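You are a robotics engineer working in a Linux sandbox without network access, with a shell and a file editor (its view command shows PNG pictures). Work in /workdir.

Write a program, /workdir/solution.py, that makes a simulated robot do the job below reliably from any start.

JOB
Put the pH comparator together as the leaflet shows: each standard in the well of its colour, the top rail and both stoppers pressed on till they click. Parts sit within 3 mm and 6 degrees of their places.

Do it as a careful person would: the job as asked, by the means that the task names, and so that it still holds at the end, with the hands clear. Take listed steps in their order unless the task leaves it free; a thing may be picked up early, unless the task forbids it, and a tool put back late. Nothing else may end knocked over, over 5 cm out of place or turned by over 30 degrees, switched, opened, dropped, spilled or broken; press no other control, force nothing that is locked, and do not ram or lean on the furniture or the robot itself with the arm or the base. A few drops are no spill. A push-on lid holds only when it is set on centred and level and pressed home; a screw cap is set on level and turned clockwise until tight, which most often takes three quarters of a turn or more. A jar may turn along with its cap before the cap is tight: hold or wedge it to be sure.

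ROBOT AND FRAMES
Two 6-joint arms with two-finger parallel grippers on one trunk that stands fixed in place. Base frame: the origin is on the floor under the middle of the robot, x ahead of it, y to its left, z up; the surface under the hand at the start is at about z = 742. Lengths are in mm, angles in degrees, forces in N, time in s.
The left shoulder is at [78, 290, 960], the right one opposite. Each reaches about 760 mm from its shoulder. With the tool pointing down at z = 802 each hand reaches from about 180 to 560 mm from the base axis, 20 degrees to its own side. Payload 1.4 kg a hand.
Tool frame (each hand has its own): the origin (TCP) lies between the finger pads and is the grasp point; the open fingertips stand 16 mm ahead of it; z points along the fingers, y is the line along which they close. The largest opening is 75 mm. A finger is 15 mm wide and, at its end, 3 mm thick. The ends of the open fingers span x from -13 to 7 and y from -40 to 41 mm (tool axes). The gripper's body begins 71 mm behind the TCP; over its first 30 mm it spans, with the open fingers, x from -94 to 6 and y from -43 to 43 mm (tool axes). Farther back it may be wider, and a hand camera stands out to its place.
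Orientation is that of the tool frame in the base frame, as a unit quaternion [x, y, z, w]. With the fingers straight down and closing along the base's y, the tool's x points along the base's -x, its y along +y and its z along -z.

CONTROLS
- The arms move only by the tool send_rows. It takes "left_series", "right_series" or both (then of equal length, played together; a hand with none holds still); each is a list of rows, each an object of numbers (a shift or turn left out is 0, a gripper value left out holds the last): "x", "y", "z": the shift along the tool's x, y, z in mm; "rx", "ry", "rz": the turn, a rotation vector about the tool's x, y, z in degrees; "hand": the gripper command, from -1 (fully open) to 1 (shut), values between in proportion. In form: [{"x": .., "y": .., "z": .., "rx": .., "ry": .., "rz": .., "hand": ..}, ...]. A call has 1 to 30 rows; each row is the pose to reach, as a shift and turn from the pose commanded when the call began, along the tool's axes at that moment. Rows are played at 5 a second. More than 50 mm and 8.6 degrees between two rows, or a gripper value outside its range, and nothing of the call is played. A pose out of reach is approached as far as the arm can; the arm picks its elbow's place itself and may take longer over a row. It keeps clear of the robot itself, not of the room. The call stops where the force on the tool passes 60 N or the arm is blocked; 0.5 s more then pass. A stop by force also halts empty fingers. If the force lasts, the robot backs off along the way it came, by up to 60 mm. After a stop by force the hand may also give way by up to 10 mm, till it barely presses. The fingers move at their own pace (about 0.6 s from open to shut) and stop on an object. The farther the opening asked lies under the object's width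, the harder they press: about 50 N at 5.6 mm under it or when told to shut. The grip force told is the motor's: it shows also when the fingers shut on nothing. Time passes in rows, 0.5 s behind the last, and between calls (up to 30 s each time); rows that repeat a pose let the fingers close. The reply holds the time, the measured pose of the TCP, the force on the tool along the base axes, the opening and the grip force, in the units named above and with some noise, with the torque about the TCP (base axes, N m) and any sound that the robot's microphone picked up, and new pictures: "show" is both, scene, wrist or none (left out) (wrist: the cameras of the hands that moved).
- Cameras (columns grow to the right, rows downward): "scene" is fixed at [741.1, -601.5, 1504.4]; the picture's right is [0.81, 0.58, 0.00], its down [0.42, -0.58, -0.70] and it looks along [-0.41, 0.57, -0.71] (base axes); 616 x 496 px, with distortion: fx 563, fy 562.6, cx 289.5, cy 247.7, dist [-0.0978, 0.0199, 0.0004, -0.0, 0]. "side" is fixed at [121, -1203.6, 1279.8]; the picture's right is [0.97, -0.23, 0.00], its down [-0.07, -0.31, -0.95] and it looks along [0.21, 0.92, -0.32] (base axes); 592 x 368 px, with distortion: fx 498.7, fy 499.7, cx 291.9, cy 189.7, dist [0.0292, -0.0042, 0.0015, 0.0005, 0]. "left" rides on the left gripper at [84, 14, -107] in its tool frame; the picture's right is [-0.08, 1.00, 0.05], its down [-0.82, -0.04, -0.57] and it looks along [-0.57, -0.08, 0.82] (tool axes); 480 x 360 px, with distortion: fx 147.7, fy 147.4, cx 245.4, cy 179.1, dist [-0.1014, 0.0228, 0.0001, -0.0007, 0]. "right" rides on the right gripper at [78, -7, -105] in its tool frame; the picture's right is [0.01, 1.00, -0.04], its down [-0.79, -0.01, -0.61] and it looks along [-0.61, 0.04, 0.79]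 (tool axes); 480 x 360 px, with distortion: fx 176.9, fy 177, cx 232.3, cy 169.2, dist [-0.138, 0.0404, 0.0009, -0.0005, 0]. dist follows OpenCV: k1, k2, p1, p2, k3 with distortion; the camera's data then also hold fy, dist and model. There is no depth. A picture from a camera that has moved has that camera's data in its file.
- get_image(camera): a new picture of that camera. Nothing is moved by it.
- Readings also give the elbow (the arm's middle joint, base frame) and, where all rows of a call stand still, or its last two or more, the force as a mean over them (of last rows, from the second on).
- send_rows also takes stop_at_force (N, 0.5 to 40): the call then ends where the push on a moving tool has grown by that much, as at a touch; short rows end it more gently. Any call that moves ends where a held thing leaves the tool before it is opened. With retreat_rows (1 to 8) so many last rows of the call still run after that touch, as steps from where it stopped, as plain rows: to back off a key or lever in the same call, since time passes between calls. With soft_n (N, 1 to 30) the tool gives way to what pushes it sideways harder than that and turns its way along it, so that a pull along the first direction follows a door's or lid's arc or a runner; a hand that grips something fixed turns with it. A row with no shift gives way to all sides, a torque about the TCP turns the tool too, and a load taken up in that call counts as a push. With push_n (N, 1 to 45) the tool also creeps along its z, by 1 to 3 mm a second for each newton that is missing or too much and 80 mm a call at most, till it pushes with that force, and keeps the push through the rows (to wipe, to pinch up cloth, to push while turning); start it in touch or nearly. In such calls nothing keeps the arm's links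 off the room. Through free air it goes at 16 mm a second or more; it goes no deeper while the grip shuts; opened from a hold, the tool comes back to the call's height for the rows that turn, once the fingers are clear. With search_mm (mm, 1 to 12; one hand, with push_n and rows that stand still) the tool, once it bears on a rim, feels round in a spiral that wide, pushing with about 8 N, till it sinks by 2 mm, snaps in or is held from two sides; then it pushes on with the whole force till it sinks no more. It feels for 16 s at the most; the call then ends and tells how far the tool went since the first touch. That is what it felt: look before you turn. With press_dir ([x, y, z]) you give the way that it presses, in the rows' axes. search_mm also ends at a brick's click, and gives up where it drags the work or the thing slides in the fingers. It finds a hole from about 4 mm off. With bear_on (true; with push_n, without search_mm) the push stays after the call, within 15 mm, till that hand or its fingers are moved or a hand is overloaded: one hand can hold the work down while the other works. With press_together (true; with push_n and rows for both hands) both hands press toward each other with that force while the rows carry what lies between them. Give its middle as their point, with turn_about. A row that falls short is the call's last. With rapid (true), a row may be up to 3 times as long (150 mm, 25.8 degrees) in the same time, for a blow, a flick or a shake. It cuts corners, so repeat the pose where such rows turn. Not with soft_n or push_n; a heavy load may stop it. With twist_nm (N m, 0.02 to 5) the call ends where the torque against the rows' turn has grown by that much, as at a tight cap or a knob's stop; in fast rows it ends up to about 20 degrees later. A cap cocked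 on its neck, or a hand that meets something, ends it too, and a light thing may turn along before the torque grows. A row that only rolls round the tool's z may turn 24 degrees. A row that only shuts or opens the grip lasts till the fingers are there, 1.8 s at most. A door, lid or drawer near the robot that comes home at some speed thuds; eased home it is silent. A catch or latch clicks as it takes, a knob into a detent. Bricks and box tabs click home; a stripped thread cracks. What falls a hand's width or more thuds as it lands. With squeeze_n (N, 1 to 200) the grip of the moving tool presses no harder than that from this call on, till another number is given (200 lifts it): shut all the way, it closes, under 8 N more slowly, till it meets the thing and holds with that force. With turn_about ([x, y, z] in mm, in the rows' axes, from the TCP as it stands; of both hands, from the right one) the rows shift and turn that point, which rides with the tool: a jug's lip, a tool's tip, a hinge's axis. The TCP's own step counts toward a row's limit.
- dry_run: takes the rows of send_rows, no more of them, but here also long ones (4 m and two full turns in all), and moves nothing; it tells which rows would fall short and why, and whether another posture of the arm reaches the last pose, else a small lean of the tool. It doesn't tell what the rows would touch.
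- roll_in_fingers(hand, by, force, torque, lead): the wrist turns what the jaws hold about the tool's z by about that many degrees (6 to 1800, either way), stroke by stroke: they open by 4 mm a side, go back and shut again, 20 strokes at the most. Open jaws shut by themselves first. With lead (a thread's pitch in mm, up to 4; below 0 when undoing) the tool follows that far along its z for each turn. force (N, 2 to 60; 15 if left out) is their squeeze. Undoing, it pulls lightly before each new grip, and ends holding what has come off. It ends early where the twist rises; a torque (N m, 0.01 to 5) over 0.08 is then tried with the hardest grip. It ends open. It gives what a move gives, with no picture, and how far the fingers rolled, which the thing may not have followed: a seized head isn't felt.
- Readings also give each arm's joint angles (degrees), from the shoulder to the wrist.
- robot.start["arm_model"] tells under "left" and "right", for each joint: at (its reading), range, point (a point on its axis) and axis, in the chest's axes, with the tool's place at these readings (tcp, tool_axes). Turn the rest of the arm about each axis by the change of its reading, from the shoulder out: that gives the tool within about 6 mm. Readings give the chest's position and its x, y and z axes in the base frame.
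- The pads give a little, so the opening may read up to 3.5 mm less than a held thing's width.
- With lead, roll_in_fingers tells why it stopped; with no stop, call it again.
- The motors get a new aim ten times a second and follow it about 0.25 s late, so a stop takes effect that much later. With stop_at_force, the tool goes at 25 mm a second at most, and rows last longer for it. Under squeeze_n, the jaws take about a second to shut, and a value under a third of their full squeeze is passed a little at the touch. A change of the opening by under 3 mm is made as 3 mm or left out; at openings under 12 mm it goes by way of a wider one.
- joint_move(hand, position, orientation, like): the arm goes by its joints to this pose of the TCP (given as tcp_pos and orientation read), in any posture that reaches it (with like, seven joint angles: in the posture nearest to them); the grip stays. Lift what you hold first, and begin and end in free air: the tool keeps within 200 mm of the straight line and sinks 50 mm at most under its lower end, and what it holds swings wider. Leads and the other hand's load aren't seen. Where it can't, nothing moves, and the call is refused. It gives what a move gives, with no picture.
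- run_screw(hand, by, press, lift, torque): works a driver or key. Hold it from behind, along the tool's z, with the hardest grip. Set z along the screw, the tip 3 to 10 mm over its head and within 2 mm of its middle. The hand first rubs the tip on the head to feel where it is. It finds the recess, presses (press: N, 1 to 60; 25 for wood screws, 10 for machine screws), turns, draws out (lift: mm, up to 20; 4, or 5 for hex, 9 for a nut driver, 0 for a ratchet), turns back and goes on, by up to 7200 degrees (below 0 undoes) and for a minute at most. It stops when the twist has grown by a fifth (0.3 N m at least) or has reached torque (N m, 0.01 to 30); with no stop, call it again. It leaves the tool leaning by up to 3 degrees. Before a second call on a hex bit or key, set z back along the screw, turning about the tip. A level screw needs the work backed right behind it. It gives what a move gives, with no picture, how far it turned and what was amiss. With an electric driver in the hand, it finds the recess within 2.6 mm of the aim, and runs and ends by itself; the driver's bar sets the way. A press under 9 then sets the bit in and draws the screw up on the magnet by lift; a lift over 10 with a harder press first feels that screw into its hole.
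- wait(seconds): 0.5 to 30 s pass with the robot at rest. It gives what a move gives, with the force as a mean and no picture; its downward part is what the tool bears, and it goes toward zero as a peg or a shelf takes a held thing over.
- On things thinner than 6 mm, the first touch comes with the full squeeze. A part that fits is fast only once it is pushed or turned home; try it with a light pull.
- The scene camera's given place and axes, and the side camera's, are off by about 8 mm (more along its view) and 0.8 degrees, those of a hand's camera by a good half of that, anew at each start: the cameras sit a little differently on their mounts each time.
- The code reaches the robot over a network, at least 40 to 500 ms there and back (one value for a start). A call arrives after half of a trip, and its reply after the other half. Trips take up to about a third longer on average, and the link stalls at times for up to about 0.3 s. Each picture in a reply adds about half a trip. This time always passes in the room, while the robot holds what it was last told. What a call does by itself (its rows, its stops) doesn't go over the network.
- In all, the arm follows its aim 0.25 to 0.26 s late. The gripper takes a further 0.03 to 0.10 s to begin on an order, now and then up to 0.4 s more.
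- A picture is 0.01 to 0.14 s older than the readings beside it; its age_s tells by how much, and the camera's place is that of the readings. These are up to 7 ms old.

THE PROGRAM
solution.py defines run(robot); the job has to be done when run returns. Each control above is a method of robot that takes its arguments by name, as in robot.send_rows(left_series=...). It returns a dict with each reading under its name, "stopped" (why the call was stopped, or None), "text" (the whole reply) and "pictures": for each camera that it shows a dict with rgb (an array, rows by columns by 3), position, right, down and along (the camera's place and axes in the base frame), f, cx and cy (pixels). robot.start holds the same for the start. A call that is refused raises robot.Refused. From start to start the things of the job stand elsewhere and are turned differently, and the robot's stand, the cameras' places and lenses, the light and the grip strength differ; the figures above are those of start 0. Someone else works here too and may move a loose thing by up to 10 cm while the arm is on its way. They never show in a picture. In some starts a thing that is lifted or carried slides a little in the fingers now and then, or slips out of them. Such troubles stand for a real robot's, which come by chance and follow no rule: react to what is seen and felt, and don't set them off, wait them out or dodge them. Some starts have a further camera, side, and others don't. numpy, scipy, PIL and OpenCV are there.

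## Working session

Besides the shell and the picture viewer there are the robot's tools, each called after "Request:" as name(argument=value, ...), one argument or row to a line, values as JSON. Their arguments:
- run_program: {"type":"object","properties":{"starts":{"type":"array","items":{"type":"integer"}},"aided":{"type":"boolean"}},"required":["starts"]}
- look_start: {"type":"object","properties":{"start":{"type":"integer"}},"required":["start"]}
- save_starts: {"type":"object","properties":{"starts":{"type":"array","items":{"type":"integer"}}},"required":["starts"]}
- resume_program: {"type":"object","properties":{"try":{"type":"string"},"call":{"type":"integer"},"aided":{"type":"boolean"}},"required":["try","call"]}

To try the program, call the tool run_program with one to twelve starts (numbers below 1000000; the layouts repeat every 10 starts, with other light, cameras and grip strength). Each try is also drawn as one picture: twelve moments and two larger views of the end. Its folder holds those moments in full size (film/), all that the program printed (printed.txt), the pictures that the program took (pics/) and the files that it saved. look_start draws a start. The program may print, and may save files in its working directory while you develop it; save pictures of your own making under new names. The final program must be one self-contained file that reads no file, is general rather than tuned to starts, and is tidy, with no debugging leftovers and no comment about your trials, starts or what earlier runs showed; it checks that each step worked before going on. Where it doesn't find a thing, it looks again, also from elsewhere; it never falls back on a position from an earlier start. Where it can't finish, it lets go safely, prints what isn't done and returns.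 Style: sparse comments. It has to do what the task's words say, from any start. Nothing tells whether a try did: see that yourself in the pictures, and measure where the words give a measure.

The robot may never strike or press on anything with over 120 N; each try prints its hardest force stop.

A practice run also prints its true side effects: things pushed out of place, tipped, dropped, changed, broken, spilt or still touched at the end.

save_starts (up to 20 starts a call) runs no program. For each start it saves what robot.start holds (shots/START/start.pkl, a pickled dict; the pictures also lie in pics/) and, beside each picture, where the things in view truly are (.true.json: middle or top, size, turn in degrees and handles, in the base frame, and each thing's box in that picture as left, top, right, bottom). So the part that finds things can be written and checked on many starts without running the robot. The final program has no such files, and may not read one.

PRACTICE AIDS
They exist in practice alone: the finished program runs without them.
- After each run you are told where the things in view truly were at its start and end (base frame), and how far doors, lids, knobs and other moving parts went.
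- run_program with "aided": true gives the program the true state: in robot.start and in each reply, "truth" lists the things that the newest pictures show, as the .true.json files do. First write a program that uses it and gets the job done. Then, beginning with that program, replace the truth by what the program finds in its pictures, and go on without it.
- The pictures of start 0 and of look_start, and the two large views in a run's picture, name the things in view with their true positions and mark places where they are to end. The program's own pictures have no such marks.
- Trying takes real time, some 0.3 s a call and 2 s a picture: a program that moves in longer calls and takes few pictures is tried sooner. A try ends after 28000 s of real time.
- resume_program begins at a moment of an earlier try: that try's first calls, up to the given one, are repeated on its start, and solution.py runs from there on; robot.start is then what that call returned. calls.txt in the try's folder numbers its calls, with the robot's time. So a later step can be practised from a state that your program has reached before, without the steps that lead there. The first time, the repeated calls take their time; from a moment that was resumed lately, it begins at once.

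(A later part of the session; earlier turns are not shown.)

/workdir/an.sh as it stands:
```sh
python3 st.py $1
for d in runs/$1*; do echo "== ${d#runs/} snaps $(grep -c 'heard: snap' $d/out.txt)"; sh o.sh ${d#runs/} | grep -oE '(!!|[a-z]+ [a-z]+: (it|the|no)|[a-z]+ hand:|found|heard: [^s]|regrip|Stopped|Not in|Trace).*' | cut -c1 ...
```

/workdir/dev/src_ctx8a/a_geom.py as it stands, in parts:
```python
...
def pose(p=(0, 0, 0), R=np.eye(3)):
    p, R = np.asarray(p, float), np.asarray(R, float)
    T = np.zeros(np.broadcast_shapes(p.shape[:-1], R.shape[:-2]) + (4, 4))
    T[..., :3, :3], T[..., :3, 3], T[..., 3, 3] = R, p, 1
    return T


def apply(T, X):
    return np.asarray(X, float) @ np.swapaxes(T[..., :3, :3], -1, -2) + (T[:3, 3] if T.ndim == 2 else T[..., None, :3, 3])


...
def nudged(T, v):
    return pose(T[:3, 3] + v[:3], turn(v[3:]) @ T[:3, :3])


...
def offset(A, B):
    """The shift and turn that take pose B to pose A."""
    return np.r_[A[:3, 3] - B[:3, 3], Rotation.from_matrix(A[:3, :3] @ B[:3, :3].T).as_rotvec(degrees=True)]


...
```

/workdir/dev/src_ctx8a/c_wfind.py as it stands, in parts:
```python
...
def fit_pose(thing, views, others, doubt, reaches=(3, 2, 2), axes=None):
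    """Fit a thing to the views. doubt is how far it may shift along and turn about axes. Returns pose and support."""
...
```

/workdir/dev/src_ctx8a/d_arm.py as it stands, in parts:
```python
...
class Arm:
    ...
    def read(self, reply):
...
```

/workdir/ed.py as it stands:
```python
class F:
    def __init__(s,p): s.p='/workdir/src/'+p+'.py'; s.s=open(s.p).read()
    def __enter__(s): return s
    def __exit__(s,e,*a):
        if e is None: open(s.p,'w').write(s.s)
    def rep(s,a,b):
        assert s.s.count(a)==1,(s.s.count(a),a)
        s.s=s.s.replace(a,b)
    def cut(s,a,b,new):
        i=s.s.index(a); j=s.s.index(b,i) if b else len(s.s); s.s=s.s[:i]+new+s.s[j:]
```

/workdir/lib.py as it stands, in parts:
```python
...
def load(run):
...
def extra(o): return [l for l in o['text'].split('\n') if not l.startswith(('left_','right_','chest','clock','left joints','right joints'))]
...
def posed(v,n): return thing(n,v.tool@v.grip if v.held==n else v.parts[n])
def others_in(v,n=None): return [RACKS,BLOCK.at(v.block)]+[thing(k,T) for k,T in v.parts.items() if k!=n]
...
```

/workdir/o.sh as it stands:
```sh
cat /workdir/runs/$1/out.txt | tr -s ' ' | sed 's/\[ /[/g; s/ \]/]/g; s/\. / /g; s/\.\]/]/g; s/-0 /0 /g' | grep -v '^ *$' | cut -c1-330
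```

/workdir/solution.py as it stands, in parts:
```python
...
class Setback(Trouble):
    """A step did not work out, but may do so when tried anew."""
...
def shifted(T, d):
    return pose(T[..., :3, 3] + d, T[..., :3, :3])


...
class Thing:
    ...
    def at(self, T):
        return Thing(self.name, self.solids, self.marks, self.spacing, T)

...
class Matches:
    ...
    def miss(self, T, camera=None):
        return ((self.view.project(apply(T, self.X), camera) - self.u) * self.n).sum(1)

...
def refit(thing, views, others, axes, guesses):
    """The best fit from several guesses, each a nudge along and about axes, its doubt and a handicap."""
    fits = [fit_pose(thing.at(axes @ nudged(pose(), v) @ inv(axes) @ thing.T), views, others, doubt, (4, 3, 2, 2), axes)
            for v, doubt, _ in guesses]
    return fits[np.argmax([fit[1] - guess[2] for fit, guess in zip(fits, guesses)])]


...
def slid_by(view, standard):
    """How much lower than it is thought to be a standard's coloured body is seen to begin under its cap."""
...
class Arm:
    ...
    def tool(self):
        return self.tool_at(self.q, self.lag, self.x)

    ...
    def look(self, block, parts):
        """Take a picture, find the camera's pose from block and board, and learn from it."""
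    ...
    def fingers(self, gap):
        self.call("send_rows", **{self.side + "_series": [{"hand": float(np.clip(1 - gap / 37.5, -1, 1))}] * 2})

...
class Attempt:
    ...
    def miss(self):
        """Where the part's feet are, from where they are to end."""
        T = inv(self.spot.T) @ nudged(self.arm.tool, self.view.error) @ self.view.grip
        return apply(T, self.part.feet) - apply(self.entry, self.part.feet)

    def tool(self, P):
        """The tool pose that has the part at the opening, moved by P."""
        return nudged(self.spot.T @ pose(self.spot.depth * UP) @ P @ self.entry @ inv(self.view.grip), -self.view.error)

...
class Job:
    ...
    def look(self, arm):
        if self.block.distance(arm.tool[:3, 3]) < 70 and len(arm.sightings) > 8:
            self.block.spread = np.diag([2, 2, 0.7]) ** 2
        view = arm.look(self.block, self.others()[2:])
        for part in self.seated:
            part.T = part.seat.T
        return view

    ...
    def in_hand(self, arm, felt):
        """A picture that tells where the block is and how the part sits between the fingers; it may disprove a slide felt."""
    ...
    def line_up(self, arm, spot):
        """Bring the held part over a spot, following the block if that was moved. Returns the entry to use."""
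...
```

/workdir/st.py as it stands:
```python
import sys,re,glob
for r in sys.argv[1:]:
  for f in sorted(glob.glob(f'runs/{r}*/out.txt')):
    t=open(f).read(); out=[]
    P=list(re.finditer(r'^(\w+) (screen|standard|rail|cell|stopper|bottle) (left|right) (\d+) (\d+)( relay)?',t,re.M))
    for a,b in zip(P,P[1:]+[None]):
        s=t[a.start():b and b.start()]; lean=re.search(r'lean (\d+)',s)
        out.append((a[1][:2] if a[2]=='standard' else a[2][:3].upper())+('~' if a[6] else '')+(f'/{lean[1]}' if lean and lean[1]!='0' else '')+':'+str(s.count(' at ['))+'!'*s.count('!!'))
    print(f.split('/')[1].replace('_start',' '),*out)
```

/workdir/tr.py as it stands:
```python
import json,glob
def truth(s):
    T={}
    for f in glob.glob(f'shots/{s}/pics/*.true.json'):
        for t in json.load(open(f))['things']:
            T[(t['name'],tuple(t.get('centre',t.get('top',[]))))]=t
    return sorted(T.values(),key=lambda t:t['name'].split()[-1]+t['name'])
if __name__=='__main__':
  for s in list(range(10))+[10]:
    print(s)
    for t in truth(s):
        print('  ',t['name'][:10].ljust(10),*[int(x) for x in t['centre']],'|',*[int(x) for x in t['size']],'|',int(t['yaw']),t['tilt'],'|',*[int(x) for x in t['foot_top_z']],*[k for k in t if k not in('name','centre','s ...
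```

Request:
run_program(
  starts=[59,52,43,46,47,48,50,51],
)

```text
start 59: the program ran to its end; ended at 1392 s after 504 calls; force stops 0; side effects: none; picture: runs/037_start59/film.png
truly, at the start (base frame, mm): green standard middle [478.0, 34.0, 772.0], turned -117.0 degrees; purple standard middle [596.0, 16.0, 772.0], turned -5.0 degrees; orange standard middle [537.0, 25.0, 772.0], turned -94.0 degrees; blue standard middle [463.0, 89.0, 772.0], turned 154.0 degrees; red standard middle [603.0, 107.0, 772.0], turned 154.0 degrees; teal standard middle [665.0, 70.0, 772.0], turned -161.0 degrees; yellow standard middle [547.0, 89.0, 772.0], turned 173.0 degrees; opal screen middle [397.0, -474.0, 771.0], turned 81.0 degrees; comparator cell middle [465.0, -401.0, 767.0], turned -130.0 degrees; comparator cell middle [384.0, -369.0, 767.0], turned -36.0 degrees; indicator bottle middle [458.0, -519.0, 770.0], turned -126.0 degrees; top rail middle [447.0, -191.0, 755.0], turned 76.0 degrees; cell stopper middle [392.0, -250.0, 751.0], turned -67.0 degrees; cell stopper middle [438.0, -483.0, 751.0], turned -135.0 degrees; brown work board middle [561.0, -236.0, 746.0], turned -99.0 degrees; comparator block middle [586.0, -240.0, 777.0], turned -99.0 degrees
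truly, at the end (base frame, mm): green standard middle [604.0, -243.0, 780.0], turned -167.0 degrees; purple standard middle [589.0, -337.0, 780.0], turned -45.0 degrees; orange standard middle [614.0, -180.0, 780.0], turned -134.0 degrees; blue standard middle [594.0, -307.0, 780.0], turned 108.0 degrees; red standard middle [619.0, -148.0, 780.0], turned 114.0 degrees; teal standard middle [599.0, -274.0, 780.0], turned 133.0 degrees; yellow standard middle [609.0, -212.0, 780.0], turned 123.0 degrees; opal screen middle [619.0, -246.0, 779.0], turned -99.0 degrees; comparator cell middle [564.0, -221.0, 775.0], turned -110.0 degrees; comparator cell middle [574.0, -158.0, 775.0], turned 6.0 degrees; indicator bottle middle [550.0, -308.0, 778.0], turned -99.0 degrees; top rail middle [604.0, -243.0, 814.0], turned 81.0 degrees; cell stopper middle [574.0, -158.0, 803.0], turned -43.0 degrees; cell stopper middle [564.0, -221.0, 803.0], turned -86.0 degrees
DONE cpu 120 pics 111

start 52: the program ran to its end; ended at 1421 s after 515 calls; force stops 0; side effects: none; picture: runs/037_start52/film.png
truly, at the start (base frame, mm): green standard middle [553.0, 108.0, 766.0], turned 160.0 degrees; purple standard middle [452.0, 87.0, 766.0], turned 24.0 degrees; orange standard middle [503.0, 59.0, 766.0], turned -43.0 degrees; blue standard middle [510.0, 146.0, 766.0], turned -131.0 degrees; red standard middle [566.0, 144.0, 766.0], turned 142.0 degrees; teal standard middle [464.0, 126.0, 766.0], turned 79.0 degrees; yellow standard middle [608.0, 164.0, 766.0], turned -37.0 degrees; opal screen middle [436.0, -396.0, 766.0], turned 88.0 degrees; comparator cell middle [465.0, -494.0, 762.0], turned 161.0 degrees; comparator cell middle [416.0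, -218.0, 762.0], turned -73.0 degrees; indicator bottle middle [550.0, -542.0, 757.0], turned 23.0 degrees; top rail middle [453.0, -158.0, 751.0], turned 88.0 degrees; cell stopper middle [537.0, -327.0, 747.0], turned -16.0 degrees; cell stopper middle [486.0, -244.0, 747.0], turned 77.0 degrees
truly, at the end (base frame, mm): green standard middle [602.0, -156.0, 774.0], turned 121.0 degrees; purple standard middle [599.0, -246.0, 774.0], turned -36.0 degrees; orange standard middle [604.0, -96.0, 774.0], turned -83.0 degrees; blue standard middle [600.0, -216.0, 774.0], turned 180.0 degrees; red standard middle [605.0, -67.0, 774.0], turned 102.0 degrees; teal standard middle [601.0, -187.0, 774.0], turned 29.0 degrees; yellow standard middle [603.0, -127.0, 774.0], turned -107.0 degrees; opal screen middle [617.0, -158.0, 773.0], turned -92.0 degrees; comparator cell middle [564.0, -80.0, 769.0], turned -149.0 degrees; comparator cell middle [563.0, -140.0, 769.0], turned -73.0 degrees; indicator bottle middle [560.0, -222.0, 772.0], turned 53.0 degrees; top rail middle [602.0, -157.0, 806.0], turned 88.0 degrees; cell stopper middle [563.0, -140.0, 796.0], turned 96.0 degrees; cell stopper middle [564.0, -80.0, 796.0], turned 115.0 degrees
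DONE cpu 125 pics 112

start 43: the program ran to its end; ended at 1351 s after 540 calls; force stops 0; side effects: none; picture: runs/037_start43/film.png
truly, at the start (base frame, mm): green standard middle [438.0, 276.0, 782.0], turned 120.0 degrees; purple standard middle [562.0, 246.0, 782.0], turned -86.0 degrees; orange standard middle [558.0, 306.0, 782.0], turned -140.0 degrees; blue standard middle [604.0, 336.0, 782.0], turned 45.0 degrees; red standard middle [486.0, 323.0, 782.0], turned -20.0 degrees; teal standard middle [496.0, 266.0, 782.0], turned -31.0 degrees; yellow standard middle [451.0, 239.0, 782.0], turned 77.0 degrees; opal screen middle [490.0, -255.0, 781.0], turned 107.0 degrees; comparator cell middle [543.0, -324.0, 777.0], turned 74.0 degrees; comparator cell middle [440.0, -342.0, 770.0], turned 47.0 degrees; indicator bottle middle [630.0, -398.0, 773.0], turned 150.0 degrees; top rail middle [501.0, 215.0, 760.0], turned 6.0 degrees; cell stopper middle [526.0, -164.0, 762.0], turned 165.0 degrees; cell stopper middle [425.0, -122.0, 755.0], turned -49.0 degrees
truly, at the end (base frame, mm): green standard middle [623.0, 13.0, 789.0], turned 128.0 degrees; purple standard middle [629.0, -75.0, 789.0], turned -136.0 degrees; orange standard middle [620.0, 72.0, 789.0], turned -140.0 degrees; blue standard middle [627.0, -46.0, 789.0], turned 35.0 degrees; red standard middle [618.0, 102.0, 789.0], turned -21.0 degrees; teal standard middle [625.0, -17.0, 789.0], turned -41.0 degrees; yellow standard middle [621.0, 43.0, 789.0], turned 77.0 degrees; opal screen middle [638.0, 13.0, 788.0], turned -86.0 degrees; comparator cell middle [582.0, 26.0, 785.0], turned 121.0 degrees; comparator cell middle [579.0, 84.0, 785.0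], turned 99.0 degrees; indicator bottle middle [588.0, -56.0, 787.0], turned -170.0 degrees; top rail middle [623.0, 13.0, 821.0], turned -86.0 degrees; cell stopper middle [582.0, 26.0, 811.0], turned -163.0 degrees; cell stopper middle [579.0, 84.0, 811.0], turned -68.0 degrees
DONE cpu 118 pics 114

start 46: the program ran to its end; ended at 1458 s after 525 calls; force stops 0; side effects: none; picture: runs/037_start46/film.png
truly, at the start (base frame, mm): green standard middle [329.0, 269.0, 782.0], turned -92.0 degrees; purple standard middle [356.0, 233.0, 782.0], turned -80.0 degrees; orange standard middle [288.0, 195.0, 782.0], turned -154.0 degrees; blue standard middle [288.0, 284.0, 782.0], turned 19.0 degrees; red standard middle [411.0, 215.0, 782.0], turned 111.0 degrees; teal standard middle [458.0, 315.0, 782.0], turned 42.0 degrees; yellow standard middle [402.0, 305.0, 782.0], turned 65.0 degrees; opal screen middle [382.0, -255.0, 781.0], turned 95.0 degrees; comparator cell middle [433.0, -367.0, 777.0], turned -125.0 degrees; comparator cell middle [563.0, -254.0, 777.0], turned 128.0 degrees; indicator bottle middle [472.0, -406.0, 772.0], turned 41.0 degrees; top rail middle [348.0, -6.0, 765.0], turned 107.0 degrees; cell stopper middle [512.0, -152.0, 761.0], turned 18.0 degrees; cell stopper middle [412.0, -235.0, 761.0], turned 15.0 degrees; brown work board middle [462.0, 3.0, 757.0], turned -80.0 degrees; comparator block middle [486.0, 7.0, 786.0], turned -80.0 degrees
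truly, at the end (base frame, mm): green standard middle [504.0, 9.0, 789.0], turned -32.0 degrees; purple standard middle [521.0, -82.0, 789.0], turned -130.0 degrees; orange standard middle [493.0, 70.0, 789.0], turned -74.0 degrees; blue standard middle [516.0, -51.0, 789.0], turned -41.0 degrees; red standard middle [488.0, 100.0, 789.0], turned 150.0 degrees; teal standard middle [510.0, -22.0, 789.0], turned 41.0 degrees; opal screen middle [520.0, 11.0, 788.0], turned 100.0 degrees; comparator cell middle [450.0, 78.0, 784.0], turned -74.0 degrees; comparator cell middle [461.0, 16.0, 784.0], turned 173.0 degrees; indicator bottle middle [475.0, -66.0, 787.0], turned 71.0 degrees; top rail middle [504.0, 9.0, 822.0], turned -80.0 degrees; cell stopper middle [461.0, 16.0, 811.0], turned -13.0 degrees; cell stopper middle [450.0, 78.0, 811.0], turned 45.0 degrees
DONE cpu 106 pics 102

start 47: the program ran to its end; ended at 1316 s after 505 calls; force stops 0; side effects: none; picture: runs/037_start47/film.png
truly, at the start (base frame, mm): green standard middle [472.0, 45.0, 768.0], turned 61.0 degrees; purple standard middle [528.0, 38.0, 768.0], turned 63.0 degrees; orange standard middle [472.0, 135.0, 768.0], turned -129.0 degrees; blue standard middle [396.0, 71.0, 768.0], turned 177.0 degrees; red standard middle [423.0, 113.0, 768.0], turned 40.0 degrees; teal standard middle [592.0, 92.0, 768.0], turned 168.0 degrees; yellow standard middle [533.0, 127.0, 768.0], turned 70.0 degrees; opal screen middle [355.0, -434.0, 767.0], turned 83.0 degrees; comparator cell middle [376.0, -578.0, 756.0], turned 18.0 degrees; comparator cell middle [423.0, -366.0, 764.0], turned -118.0 degrees; indicator bottle middle [483.0, -545.0, 766.0], turned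 -101.0 degrees; top rail middle [416.0, -106.0, 752.0], turned -83.0 degrees; cell stopper middle [324.0, -269.0, 741.0], turned 39.0 degrees; cell stopper middle [308.0, -523.0, 748.0], turned -28.0 degrees; brown work board middle [503.0, -202.0, 744.0], turned -97.0 degrees; comparator block middle [528.0, -205.0, 773.0], turned -97.0 degrees
truly, at the end (base frame, mm): green standard middle [545.0, -208.0, 776.0], turned 10.0 degrees; purple standard middle [534.0, -298.0, 776.0], turned 23.0 degrees; orange standard middle [553.0, -147.0, 776.0], turned -178.0 degrees; blue standard middle [538.0, -268.0, 776.0], turned 128.0 degrees; red standard middle [557.0, -118.0, 776.0], turned 0.0 degrees; teal standard middle [542.0, -238.0, 776.0], turned 118.0 degrees; yellow standard middle [549.0, -178.0, 776.0], turned 20.0 degrees; opal screen middle [561.0, -209.0, 775.0], turned -97.0 degrees; comparator cell middle [515.0, -127.0, 771.0], turned 68.0 degrees; comparator cell middle [507.0, -187.0, 771.0], turned -99.0 degrees; indicator bottle middle [495.0, -270.0, 774.0], turned -82.0 degrees; top rail middle [545.0, -208.0, 808.0], turned 83.0 degrees; cell stopper middle [507.0, -187.0, 798.0], turned 70.0 degrees; cell stopper middle [515.0, -127.0, 798.0], turned 62.0 degrees; comparator block middle [529.0, -206.0, 773.0], turned -97.0 degrees
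DONE cpu 106 pics 112

start 48: the program ran to its end; ended at 1329 s after 541 calls; force stops 0; side effects: none; picture: runs/037_start48/film.png
truly, at the start (base frame, mm): green standard middle [327.0, 181.0, 770.0], turned -56.0 degrees; purple standard middle [384.0, 240.0, 770.0], turned -79.0 degrees; orange standard middle [381.0, 202.0, 770.0], turned 115.0 degrees; blue standard middle [495.0, 237.0, 770.0], turned -127.0 degrees; red standard middle [440.0, 238.0, 770.0], turned 7.0 degrees; teal standard middle [329.0, 241.0, 770.0], turned 31.0 degrees; yellow standard middle [438.0, 178.0, 770.0], turned 2.0 degrees; opal screen middle [316.0, -298.0, 769.0], turned 89.0 degrees; comparator cell middle [522.0, -360.0, 766.0], turned 114.0 degrees; comparator cell middle [352.0, -267.0, 766.0], turned 4.0 degrees; indicator bottle middle [378.0, -491.0, 761.0], turned -137.0 degrees; top rail middle [340.0, -37.0, 755.0], turned 89.0 degrees; cell stopper middle [414.0, -346.0, 751.0], turned -151.0 degrees; cell stopper middle [307.0, -48.0, 751.0], turned 30.0 degrees; comparator block middle [461.0, -59.0, 775.0], turned -91.0 degrees; brown work board middle [437.0, -58.0, 746.0], turned -91.0 degrees
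truly, at the end (base frame, mm): green standard middle [478.0, -60.0, 778.0], turned -117.0 degrees; purple standard middle [475.0, -148.0, 778.0], turned -140.0 degrees; orange standard middle [480.0, -1.0, 778.0], turned 145.0 degrees; blue standard middle [476.0, -119.0, 778.0], turned -128.0 degrees; red standard middle [481.0, 29.0, 778.0], turned 27.0 degrees; teal standard middle [478.0, -89.0, 778.0], turned -37.0 degrees; yellow standard middle [479.0, -30.0, 778.0], turned 22.0 degrees; opal screen middle [493.0, -61.0, 777.0], turned 88.0 degrees; comparator cell middle [441.0, 16.0, 773.0], turned 164.0 degrees; comparator cell middle [439.0, -43.0, 773.0], turned 5.0 degrees; indicator bottle middle [437.0, -125.0, 776.0], turned -97.0 degrees; top rail middle [478.0, -60.0, 809.0], turned 89.0 degrees; cell stopper middle [441.0, 16.0, 799.0], turned -102.0 degrees; cell stopper middle [439.0, -43.0, 799.0], turned -9.0 degrees
DONE cpu 105 pics 114

start 50: the program ran to its end; ended at 1298 s after 471 calls; force stops 0; side effects: none; picture: runs/037_start50/film.png
truly, at the start (base frame, mm): green standard middle [468.0, 286.0, 780.0], turned -167.0 degrees; purple standard middle [301.0, 206.0, 780.0], turned 159.0 degrees; orange standard middle [352.0, 274.0, 780.0], turned -172.0 degrees; blue standard middle [295.0, 268.0, 780.0], turned -149.0 degrees; red standard middle [417.0, 218.0, 780.0], turned 113.0 degrees; teal standard middle [407.0, 254.0, 780.0], turned 72.0 degrees; yellow standard middle [359.0, 212.0, 780.0], turned 149.0 degrees; opal screen middle [332.0, -287.0, 779.0], turned -81.0 degrees; comparator cell middle [510.0, -260.0, 775.0], turned -117.0 degrees; comparator cell middle [464.0, -303.0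, 775.0], turned -138.0 degrees; indicator bottle middle [545.0, -316.0, 778.0], turned 158.0 degrees; top rail middle [342.0, -24.0, 764.0], turned -86.0 degrees; cell stopper middle [365.0, -193.0, 760.0], turned -65.0 degrees; cell stopper middle [382.0, -99.0, 760.0], turned 8.0 degrees; brown work board middle [446.0, -28.0, 755.0], turned -84.0 degrees; comparator block middle [472.0, -25.0, 785.0], turned -84.0 degrees
truly, at the end (base frame, mm): green standard middle [489.0, -24.0, 788.0], turned -157.0 degrees; purple standard middle [499.0, -116.0, 788.0], turned 89.0 degrees; orange standard middle [483.0, 37.0, 788.0], turned -133.0 degrees; blue standard middle [496.0, -86.0, 788.0], turned 140.0 degrees; red standard middle [480.0, 68.0, 788.0], turned 152.0 degrees; teal standard middle [493.0, -55.0, 788.0], turned 92.0 degrees; yellow standard middle [486.0, 7.0, 788.0], turned -161.0 degrees; opal screen middle [505.0, -22.0, 787.0], turned 96.0 degrees; comparator cell middle [447.0, -12.0, 783.0], turned -107.0 degrees; comparator cell middle [440.0, 49.0, 783.0], turned -87.0 degrees; indicator bottle middle [454.0, -97.0, 786.0], turned 172.0 degrees; top rail middle [489.0, -24.0, 821.0], turned -84.0 degrees; cell stopper middle [447.0, -12.0, 810.0], turned -65.0 degrees; cell stopper middle [440.0, 49.0, 810.0], turned 28.0 degrees
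DONE cpu 91 pics 102

start 51: the program ran to its end; ended at 1720 s after 645 calls; force stops 0; side effects: none; picture: runs/037_start51/film.png
truly, at the start (base frame, mm): green standard middle [527.0, 326.0, 770.0], turned -56.0 degrees; purple standard middle [563.0, 368.0, 770.0], turned 59.0 degrees; orange standard middle [464.0, 378.0, 770.0], turned 34.0 degrees; blue standard middle [519.0, 386.0, 770.0], turned -36.0 degrees; red standard middle [416.0, 311.0, 770.0], turned -153.0 degrees; teal standard middle [383.0, 365.0, 770.0], turned 88.0 degrees; yellow standard middle [472.0, 318.0, 770.0], turned -47.0 degrees; opal screen middle [482.0, -166.0, 769.0], turned 98.0 degrees; comparator cell middle [452.0, -141.0, 765.0], turned 152.0 degrees; comparator cell middle [546.0, -194.0, 765.0], turned 168.0 degrees; indicator bottle middle [604.0, -293.0, 761.0], turned 162.0 degrees; top rail middle [419.0, 170.0, 751.0], turned 108.0 degrees; cell stopper middle [674.0, -158.0, 750.0], turned -10.0 degrees; cell stopper middle [544.0, -299.0, 743.0], turned -167.0 degrees
truly, at the end (base frame, mm): green standard middle [606.0, 95.0, 777.0], turned -46.0 degrees; purple standard middle [619.0, 6.0, 777.0], turned 59.0 degrees; orange standard middle [597.0, 154.0, 777.0], turned 34.0 degrees; blue standard middle [614.0, 36.0, 777.0], turned -36.0 degrees; red standard middle [593.0, 183.0, 777.0], turned -143.0 degrees; teal standard middle [610.0, 65.0, 777.0], turned 58.0 degrees; yellow standard middle [602.0, 124.0, 777.0], turned -37.0 degrees; opal screen middle [621.0, 96.0, 776.0], turned 98.0 degrees; comparator cell middle [556.0, 163.0, 773.0], turned -178.0 degrees; comparator cell middle [564.0, 104.0, 773.0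], turned -158.0 degrees; indicator bottle middle [576.0, 23.0, 775.0], turned -167.0 degrees; top rail middle [606.0, 95.0, 809.0], turned 98.0 degrees; cell stopper middle [564.0, 104.0, 799.0], turned 20.0 degrees; cell stopper middle [556.0, 163.0, 799.0], turned -118.0 degrees
DONE cpu 244 pics 134
```

```bash
cd /workdir && sh an.sh 037
```

```text
037 43 SCR/27:1 pu~:1 pu:1 bl:2 te:1 gr:1 ye:3 or:1 re:2 RAI/12:1 CEL:1 CEL:1 STO:1 STO:1 BOT:2
037 46 SCR:1 pu:1 bl:1 te:1 gr:1 ye:1 or:1 re:1 RAI/3:1 CEL:1 CEL:1 STO:1 STO:2 BOT:1
037 47 SCR:1 pu:1 bl:1 te:1 gr:1 ye:2 or:11 re:1 RAI:1 CEL:1 CEL:1 STO:1 STO:1 BOT:1
037 48 SCR:1 pu:1 bl:1 te:2! te:1 gr:1 ye:1 or:1 re:2 RAI/3:1 CEL:1 CEL:2 STO:1 STO:1 BOT:1
037 50 SCR:2 pu:1 bl:1 te:1 gr:1 ye:1 or:1 re:1 RAI:1 CEL:1 CEL:1 STO:1 STO:1 BOT:1
037 51 SCR/6:6 pu:2 bl:2 te:1 gr:1 ye:1 or:2 re:1 RAI/9:0! RAI~/108:1 RAI~/36:1 RAI/9:1 CEL:4 CEL:1 STO:1 STO:1 BOT:1
037 52 SCR/12:1 pu:1 bl:1 te:1 gr:2 ye~:1 ye:2 or:2 re:1 RAI/6:1 CEL:1 CEL:1 STO:1 STO:1 BOT:1
037 59 SCR/9:2 pu:1 bl:1 te~:1 te:1 gr:1 ye:2 or:1 re:1 RAI/6:1 CEL:1 CEL:1 STO:1 STO:1 BOT:1
== 037_start43 snaps 3
 1 found [-39 15 36] 0 0|
== 037_start46 snaps 3

== 037_start47 snaps 3

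== 037_start48 snaps 3
 1 !! its place is no longer under it| 1 found [-101 238 29] 0 19|
== 037_start50 snaps 3

== 037_start51 snaps 3
 1 regrip [1.1 -2.8 0.4 0.5 0.2 -0.4] | 1 !! left hand: the part slipped out| 1 left hand: the part slipped out| 1 found [-224 98 3] 180 4| 1 found [-142 18 23] 90 0| 1 found [-135 -4 14] 0 -1| 1 left hand: stopped in row 4 (left hand): the arm was blocked (hand on something outside); |
== 037_start52 snaps 3
 1 found [-156 238 29] 0 0|
== 037_start59 snaps 3
 1 found [-156 298 29] 0 16|
```

```bash
cd /workdir && sh o.sh 037_start47 | grep -A14 '^orange' | cut -c1-200;  sh o.sh 037_start48 | grep -A8 '^teal' | head -9| cut -c1-200; sh o.sh 037_start51 | head -9 | cut -c1-260;  sh o.sh 037_start51 | grep -B14 -A8 'blocked' | cut -c1-100 | head -30
```

```text
orange standard right 39 6 0.3 check [0 0.1 0] 0.54 0.72 0.6 gap 13.3 off [2.6 -0.2 -2.1]
 lean 0 1.2 
 in hand [-0.8 -0.6 -0.1 0.2 -0.4 -0.1] 0.52 0.7 0.4 at [-1.1 -0.3 21.5] then [3.3 1.9 19] 18 [-0.6 0.5 3.2] 
 in hand [-0.7 -0.8 -0.1 0 -0.4 -0] 0.47 0.68 1.1 0.5 at [-1.8 -0.1 21.1] then [2.6 2.2 19.1] 18 [0.2 0.3 3.4] 
 in hand [-0.7 -0.6 -0.1 0.2 -0.3 -0.1] 0.52 0.69 0.9 0.8 at [-1 -0.1 21.3] then [3 2 19.1] 18 [0.6 -0.2 3.2] 
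 in hand [-0.7 -0.5 -0.2 0.2 -0.3 -0.1] 0.51 0.69 1.5 1.1 0.8 at [-0.3 0.3 21.4] then [3.1 2.3 19.4] 18 [-0.8 0.6 3.4] 
 in hand [-0.8 -0.9 0 -0.1 -0.4 0] 0.53 0.7 1.0 0.4 at [0.7 -0.1 21.4] then [3.5 1 19.2] 18 [-0.2 1.3 3.5] 
 in hand [-0.7 -0.5 -0.2 0.2 -0.4 -0.1] 0.5 0.69 0.4 at [-2.6 -0.1 21.9] then [3.3 3.2 18.9] 18 [-0.6 0.1 5.6] 
 in hand [-0.7 -0.3 -0.2 0.4 -0.3 -0.2] 0.43 0.68 1.9 1.1 0.2 at [-1.4 -1.8 21.2] then [2.9 0.2 19.2] 18 [-0.5 1 3.6] 
 in hand [-0.7 -0.5 -0.1 0.2 -0.4 -0.1] 0.51 0.69 0.4 at [-1.5 2.1 21.9] then [3.6 4.9 19.2] 18 [-1.1 0.4 5.2] 
 in hand [-0.7 -0.4 -0.2 0.3 -0.3 -0.1] 0.48 0.68 0.5 at [1.8 0.5 21.5] then [3.1 0.9 19.4] 18 [-1.3 1.2 4.5] 
 in hand [-0.7 -0.6 -0.1 0.2 -0.4 -0.1] 0.52 0.69 0.5 at [-1.2 0.3 22] then [3.1 2.8 19] 18 [-0.4 0.8 3.6] 
 in hand [-0.7 -0.3 -0.2 0.4 -0.3 -0.2] 0.44 0.7 0.2 at [-4.4 0.1 21.7] then [-4.2 -0.1 13.5] 18 [0.1 0.5 2.2] then [-3.6 0 0.6] 18 [-1 -0.5 3.1] 
 released, block [0.1 0 -0.1]
 lifts [-0.3 -0.3] 0.64 0.72
teal standard left 33 6 1.5 check [-0.5 0.8 -0] 0.53 0.54 1.2 gap 12.8 off [0.2 0.7 -0.7]
 lean 0 2.1 1.2 
 in hand [0.1 0.6 0.3 -0.2 -0.2 0.1] 0.44 0.75 1.7 19.5 at [7.9 -5.2 54.6] then [11.7 -8.7 54.4] 18 [-3.5 2.3 15.4] 
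 in hand [-9.1 -0.1 -11.5 -0.2 0.3 0.1] 0.48 0.72 !! its place is no longer under it
 lean 0 1.9 
 in hand [0.4 -0.4 0.3 -0.6 0 0.2] 0.29 0.59 2.7 0.8 at [-0.7 -0.1 17.6] then [0 -0.1 10.2] 14 [-0.6 -0.6 2.2] then [0.1 -0.3 -2] 14 [0.2 -1.2 1.7] 
 released, block [0.5 -0.4 -0]
found [-101 238 29] 0 19
teal standard right 33 5 1.5 check [-0.4 -0.3 -0] 0.59 0.68 2.0 0.7 gap 12.8 off [1.4 0.4 0.1]
opal screen left 39 19 0.8 check [-0.6 0.1 -0.1] 0.73 0.73 0.8 gap 2.8 off [0.9 0 0.6]
 lean 6 7.2 2.1 
 in hand [0.3 0.6 0.1 -0.2 0 0.1] 0.68 0.67 3.0 5.2 2.0 2.0 2.2 1.6 at [2.2 -3.3 30.3 1.5 -3.5 22] way -1 [1.1 -4.9 26.9 1.5 -5.2 17] 
 in hand [0.2 0.8 0.1 0 0 -0] 0.69 0.68 3.0 2.5 1.3 at [2.1 -5.8 30 2.2 -5.9 22] way -1 [2.4 -8 27 2.6 -8.2 17.2] 
 in hand [0.1 0.8 0 -0.1 0 -0] 0.65 0.69 1.4 2.8 0.9 at [-1 -3.4 28.2 -0.7 -3.5 20.6] way -1 [0.3 -6.1 27 1.2 -6.4 16.8] 
 in hand [0.3 0.7 0.1 -0.1 0 0.1] 0.68 0.7 3.0 0.8 at [1.5 -2.8 27.2 1.5 -3 19.9] way -1 [0.8 -6.3 27 1.6 -6.5 17] regrip [1.1 -2.8 0.4 0.5 0.2 -0.4] 
 in hand [0.1 0.2 0 -0.3 -0.1 0.5] 0.64 0.64 0.9 at [1.6 -0.4 27.9 0.9 -0.6 20.5] way -1 [2.1 -1.8 27 2.4 -2 18.1] 
 in hand [0.2 0.3 0 -0.1 0 0.3] 0.64 0.68 2.5 0.7 at [1 -8.2 28.7 1 -8.3 22.1] way -1 [-0.2 -9.1 21 0 -9.3 13.8] pull [1 -3.5 10.3 0.4 -3.5 10.9] 
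 released, block [0.6 -1.3 0.2]
found [-135 -4 14] 0 -1
top rail left 33 15 0.8 check [-0.3 0 -0.1] 0.43 0.69 0.9 gap 17.8 off [0.9 0 -0.4]
 lean 9 4.0 3.7 1.1 
 in hand [0.2 0.8 0.3 1.4 -0.3 -1] 0.61 0.7 1.8 0.4 at [-0.2 0.4 12.4 -0.3 0.4 12.2] then [0.1 0.5 8
 released, block [1.6 -1.8 0.4]
 lifts [1.2 1.1] 0.61 0.71
1.9 1.2 [-0.9 0.1 10.4] [2.8 -4 79.7] False
 [1 -0.6 15.9] [1.9 -3.9 78.7] False
 [-2.1 0.5 15.8] [1.3 -3.8 77.8] False
 [-2.5 0.9 19.3] [-0.3 -3.4 76.4] False
 [-1.7 0 24.8] [-2.8 -2.3 73.3] False
 [-5.1 1.4 27.6] [-4.6 -1.4 66.8] False
 [-0.5 0.4 30.9] [-5.5 -1.3 66.1] False
 [-0.4 -0.1 33.8] [-6.3 -1 64.9] False
<< 464 send_rows stopped in row 4 (left hand): the arm was blocked (hand on something outsid heard: 
top rail: left hand: stopped in row 4 (left hand): the arm was blocked (hand on something outside); 
middle cell right 39 7 1.5 check [0.9 0.1 0] 0.44 0.6 0.8 gap 17.5 off [0.3 -1.3 0.1]
 lean 0 1.3 
 in hand [0.3 0.1 1.3 0.3 0 -0.1] 0.45 0.7 2.6 1.4 0.5 at [-0.4 -0.4 15.9] then [1.1 0.4 9.5] 12 [-0
 in hand [0.2 0.1 1.6 -0.3 -0.2 0.1] 0.41 0.69 1.8 0.9 1.5 1.4 2.1 2.4 3.7 1.8 2.5 at [-3.5 -1.8 13]
 in hand [0.3 0.3 0.1 -0.2 0.1 0.1] 0.32 0.71 2.8 1.2 3.1 1.5 0.5 at [-0.7 -1.1 15.3] then [2.7 1.2 
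 in hand [0.4 0.2 0.3 -0.2 0.1 0.1] 0.43 0.7 0.1 at [-1.1 0.3 15.4] then [-0.6 0.7 8.7] 12 [-0.5 -1 
 released, block [2.1 -2.1 0.3]
 lifts [0 0] 0.43 0.7
```

```bash
cd /workdir && export OMP_NUM_THREADS=1 OPENBLAS_NUM_THREADS=1 && cat > t2.py <<'E'
from lib import *
L=pickle.load(open('runs/037_start48/log.pkl','rb'))
i0=[v['i'] for v in L['views'] if v['held']=='teal standard'][1]
for m in L['moves']:
    if i0-2<=m['i']<=i0+5: print(m['i'],'first',m['cmd'][0].round(1),'cmd',m['cmd'][-1].round(1),'trail',(m['cmd'][-1]-m['q']).round(1),m['force'],m['tool'][:3,3].round(),L['log'][m['i']][2]['clock'])
print([list(r.values()) for r in L['log'][i0+2][1]['left_series']])
print(extra(L['log'][i0+2][2]))
import re
X=[]
for f in sorted(glob.glob('runs/03[1267]*/out.txt')):
    for blk in re.findall(r'standard (?:left|right) (\d+) \d+  .*?off \[([^\]]*)\]\n.*\n  in hand \[([^\]]*)\]',open(f).read()):
        p=np.radians(int(blk[0])); o=np.array(blk[1].split(),float); h=np.array(blk[2].split(),float)
        X.append((o[0]*.85+o[2]*.53,h[0]*.85+h[2]*.53+h[4]*.5,o[0]*np.cos(p)-o[2]*np.sin(p),o[0]*np.sin(p)+o[2]*np.cos(p),np.cos(p)*.85-.53*np.sin(p),np.sin(p)*.85+.53*np.cos(p)))
X=np.array(X); X=X[abs(X[:,1])<3]; print(len(X),X.std(0),X.mean(0),np.polyfit(X[:,0],X[:,1],1))
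print(np.linalg.lstsq(np.c_[X[:,2]*X[:,4],X[:,3]*X[:,5],X[:,0]*0+1],X[:,1],rcond=None)[0]); print(X[abs(X[:,2])>2][:,:4])
E
python3 t2.py | tr -s ' '
```

```text
188 first [ 47.3 58.7 48.1 49. 115.4 43.8] cmd [ 47.3 59.5 53.5 42.7 115.5 44. ] trail [-0.4 1.4 1. -1.4 1.1 0.7] [-0.7 0.5 1.3] [ -4. -28. 91.] 534.0
190 first [ 49.5 54.1 51.3 46. 118.3 45.6] cmd [ 47.4 59.9 55.1 40.8 113. 42.4] trail [-0.6 1.5 0.6 -0.9 -0.7 -0.7] [-2.2 2.4 0.3] [ -6. -31. 79.] 537.4
191 first [ 49.5 54.2 50.9 46.3 118.4 45.7] cmd [ 47.3 60. 54.7 41.1 113. 42.5] trail [-1.2 3.7 2.7 -2.3 -3.2 0.2] [-2.7 -1.8 13.6] [ 0. -36. 114.] 540.5
192 first [ 49.1 57.7 52.8 42.3 115.4 43.3] cmd [ 49.2 59.8 58.4 34.8 115.5 43.4] trail [-0.1 4.5 3.3 -4.7 -3.1 0.9] [-3.5 2.3 15.4] [ 2. -39. 113.] 545.9
193 first [ 48.8 52.6 53.5 40.5 117.8 43.3] cmd [ 48.8 52.2 51.5 42.8 117.8 43.3] trail [-0.3 -2.4 -1.2 1.2 -0.7 0.8] [-0.5 0.7 -2.9] [ 5. -40. 128.] 548.0
[[-21.1, -6.6, -31.5, 0.11, -3.33, -1.78], [-42.2, -13.3, -63.0, 0.22, -6.67, -3.56], [-42.2, -13.3, -63.0, 0.22, -6.67, -3.56], [-42.2, -13.3, -63.0, 0.22, -6.67, -3.56], [-28.0, -7.2, -42.7, -0.7, -4.48, -2.19], [-13.7, -1.2, -22.5, -1.63, -2.29, -0.82], [-10.7, -1.0, -16.9, -1.24, -1.72, -0.66], [-7.7, -0.7, -11.4, -0.84, -1.16, -0.5], [-4.6, -0.4, -5.9, -0.44, -0.61, -0.34], [-1.5, -0.0, -0.5, -0.03, -0.06, -0.18], [-1.5, -0.0, -0.5, -0.03, -0.06, -0.18], [-1.5, -0.0, -0.5, -0.03, -0.06, -0.18]]
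[]
171 [0.88 0.42 0.69 0.82 0.14 0.07] [ 0.13 0.09 0.35 -0.05 0.43 0.89] [-0.06 0.09]
[-0.39 0.03 0.15]
[[ 1.1 -0.93 3.34 0. ]]
```

```bash
cd /workdir && export OMP_NUM_THREADS=1 OPENBLAS_NUM_THREADS=1 && cat > t2.py <<'E'
from lib import *
X=[]
for r in sorted(glob.glob('runs/03[267]*')):
    L,V,arms=load(r)
    for k,v in enumerate(V[:-2]):
        if not v.held and V[k+1].held and 'standard' in V[k+1].held and V[k+2].held:
            a=arms[v.side]; a.x=V[k+1].x
            i=[i for i in range(v.i,V[k+1].i) if L['log'][i][0]=='send_rows' and list(list(L['log'][i][1].values())[0][0])==['hand']][0]
            a.read(L['log'][i-1][2]); A=a.tool; a.read(L['log'][i][2]); B=a.tool
            d=offset(inv(B)@A,pose())
            w=V[k+2]; p=posed(w,w.held)
            T,s=fit_pose(p,[w],others_in(w,w.held),(1.5,1,1.5,.7,.5,.5),(4,3,2,2),w.tool)
            G=inv(w.tool)@T; foot=w.grip[:3,3]; ray=foot-a.bracket[:3,3]; n=np.cross((0,1,0),ray); n/=norm(n)
            X.append(((apply(nudged(pose(),d*[1,0,1,0,1,0]),foot)-foot)@n,(G[:3,3]-foot)@n,norm(d[[0,2]])))
X=np.array(X); X=X[abs(X[:,1])<4]; print(len(X),X.std(0),np.polyfit(X[:,0],X[:,1],1)); print(X[abs(X[:,0])>.5].round(1).tolist())
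E
python3 t2.py
```

```text
142 [0.55 0.49 0.52] [-0.17  0.03]
[[0.8, 1.7, 0.9], [0.6, 1.6, 0.6], [0.5, 0.2, 0.7], [0.5, 0.1, 0.5], [0.6, -0.1, 0.5], [-0.6, -0.4, 1.2], [0.5, -0.3, 0.5], [0.6, -0.6, 0.7], [1.5, -0.6, 1.8], [-2.3, -0.2, 2.6], [0.6, -0.5, 0.8], [-2.0, -0.4, 2.2], [0.8, -0.5, 0.8], [0.7, -0.5, 0.8], [-1.0, 0.6, 1.1], [-0.7, 0.3, 0.6], [0.9, -0.5, 1.1], [-0.5, 0.1, 0.5], [-2.0, -0.5, 2.0], [0.7, -0.8, 0.9], [1.8, -1.6, 2.9], [0.7, 0.0, 0.5], [0.6, -1.0, 0.9], [0.8, -0.1, 0.7], [1.1, -0.7, 1.0], [0.6, -0.4, 1.1], [0.7, -0.3, 0.7], [0.5, -0.0, 0.6], [-2.9, 0.1, 2.9], [1.0, -1.3, 1.7], [0.7, -0.2, 0.9]]
```

```bash
cd /workdir && python3 - <<'E'
from ed import F
with F('f_job') as f:
    f.cut('    def in_hand(self, arm, felt):','        T, support = refit(part.at(view.tool @ arm.grip)','''    def in_hand(self, arm):
        """A picture that tells where the block is and how the part sits between the fingers."""
        part, view = arm.held, self.look(arm)
        guesses = [((0, y, 0, 0, 0, 0), (0.5, 1, 0.5, 0.7, 0.5, 0.5), 0.02 * abs(y)) for y in (0, -1.5, 1.5)]
        slides = [(-slide * view.tool[2, :3], 0.08) for slide in (2.5, 5) if part.round]
        if arm.felt_slide.any():
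            slides.append((-arm.felt_slide, 0.08))
        seen_slide = slid_by(view, part.at(view.tool @ arm.grip)) if part.kind == "standard" else 0
        if seen_slide > 2.5:
            slides.append((-seen_slide * arm.grip[:3, 2], 0))
        guesses += [((*shift, 0, 0, 0), (1, 1, 1, 0.7, 0.5, 0.5), handicap) for shift, handicap in slides]
''')
    f.rep('part, entry, felt = arm.held, self.line_up(arm, spot), 0','part, entry = arm.held, self.line_up(arm, spot)')
    f.rep('view = self.in_hand(arm, felt)','view = self.in_hand(arm)')
    f.rep('''                raise Setback("its place is no longer under it")
''','''                print('!! no longer under it')  # DBG
                entry = self.line_up(arm, spot)
                continue
''')
    f.rep('''            early, touched = attempt.miss()[:, 2].min() - spot.depth, arm.force[2] > 2.5
''','''            miss = attempt.miss()
            early, touched = miss[:, 2].min() - spot.depth, arm.force[2] > 2.5 and abs(miss[:, :2]).max() < 8
''')
    f.rep('''                felt = min(early - 1, 15)
                arm.grip = shifted(view.grip, -felt * view.tool[2, :3])
''','''                slide = -min(early - 1, 15) * view.tool[2, :3]
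                arm.grip, arm.felt_slide = shifted(view.grip, slide), arm.felt_slide + slide
''')
    f.rep('''        # The pads centre and align the part; what the hand is off along them stays.
        off = offset(inv(nudged(arm.tool, view.error)) @ part.T @ inv(arm.grip), pose())
        print('gap', arm.gap, 'off', off[:3].round(1))  # DBG
        arm.held, arm.grip = part, nudged(pose(), off * [1, 0, 1, 0, 1, 0]) @ arm.grip
''','''        arm.hold(part, inv(nudged(arm.tool, view.error)) @ part.T @ inv(arm.grip))
''')
    f.rep('''        arm.held, arm.grip = part, nudged(pose(), offset(inv(arm.tool) @ T, pose()) * [1, 0, 1, 0, 1, 0]) @ arm.grip
''','''        arm.hold(part, inv(arm.tool) @ T)
''')
with F('d_arm') as f:
    f.rep('''        self.held = self.grip = None
''','''        self.held, self.grip, self.felt_slide = None, None, np.zeros(3)
''')
    f.rep('''    def hang(self, T):''','''    def hold(self, part, slip):
        """Note a part as held. The pads centre and align it; what it is off the planned grip along them stays."""
        print('gap', self.gap, 'off', slip[:3, 3].round(1))  # DBG
        self.held, self.felt_slide = part, np.zeros(3)
        self.grip = nudged(pose(), offset(slip, pose()) * [1, 0, 1, 0, 1, 0]) @ self.grip

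    def hang(self, T):'''.replace('slip','error'))
E
grep -h -A4 'green standard' runs/026_start1/out.txt | tr -s ' ' | cut -c1-170 | head -5; grep -h -A5 '^outer cell' runs/027_start27/out.txt | tr -s ' '| cut -c1-170 | head -6
cat > fin.sh <<'E'
cd /workdir; cat src/[a-w]_*.py | grep -v '# DBG$' > solution.py; python3 -m py_compile solution.py; wc -l solution.py
E
sh fin.sh; python3 -m pyflakes solution.py; python3 -m pycodestyle --version; awk 'length>120' solution.py | wc -l; grep -n 'print\|DEV' solution.py | cut -c1-130
```

```text
green standard left 33 5 1.5 check [-0.2 -0.1 0. ] 0.51 0.48 1.1 gap 13.0 off [ 1.5 -0.4 0. ]
 lean 0 6.4 4.9 2.7 1.3 
 in hand [-0.5 0.3 2.6 -0. -0.1 -0. ] 0.46 0.61 4.0 3.4 7.0 3.6 3.0 2.8 2.1 6.2 6.1 at [ 0.2 -1.9 31.1] then [ 1.2 -0.7 12.9] 18 [ 0.1 -0.2 3.8] then [ 6.1 -3.1 12.1] 18 
 in hand [ 0.4 0.3 0.5 0.3 -0.1 -0.1] 0.31 0.59 4.5 10.4 at [-9.6 2.5 32.5] then [-9.2 2.3 32.3] 18 [-2.4 0.7 7.9] 
 in hand [-0.1 0.3 -0.1 0.2 0. -0.1] 0.29 0.6 !! its place is no longer under it
outer cell left 33 6 0.8 check [-1.7 0.2 -0.3] 0.26 0.72 0.9 outer cell: it wasn't between the fingers
found [-88. 245. 21.] 88 2
outer cell left 12 39 relay 1.8 check [-0.3 -0.9 -1.8] 0.35 0.58 0.6 outer cell: it wasn't between the fingers
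found [-10. 67. 39.] 0 0
outer cell: no hand reaches the place to press
outer cell: no hand reaches the place to press
1809 solution.py
52
1392:                print(setback)
1703:                print(f"{part.name}: {setback}")
1746:                print(f"{part.name}: {setback}")
1766:                print(f"{part.name}: {setback}")
1803:        print(f"Stopped: {trouble}.")
1807:        print(f"The hands may not be clear: {trouble}.")
1809:    print("Not in place: " + ", ".join(undone) if undone else "The comparator is put together.")
python3.13: No module named pyflakes
python3.13: No module named pycodestyle
```

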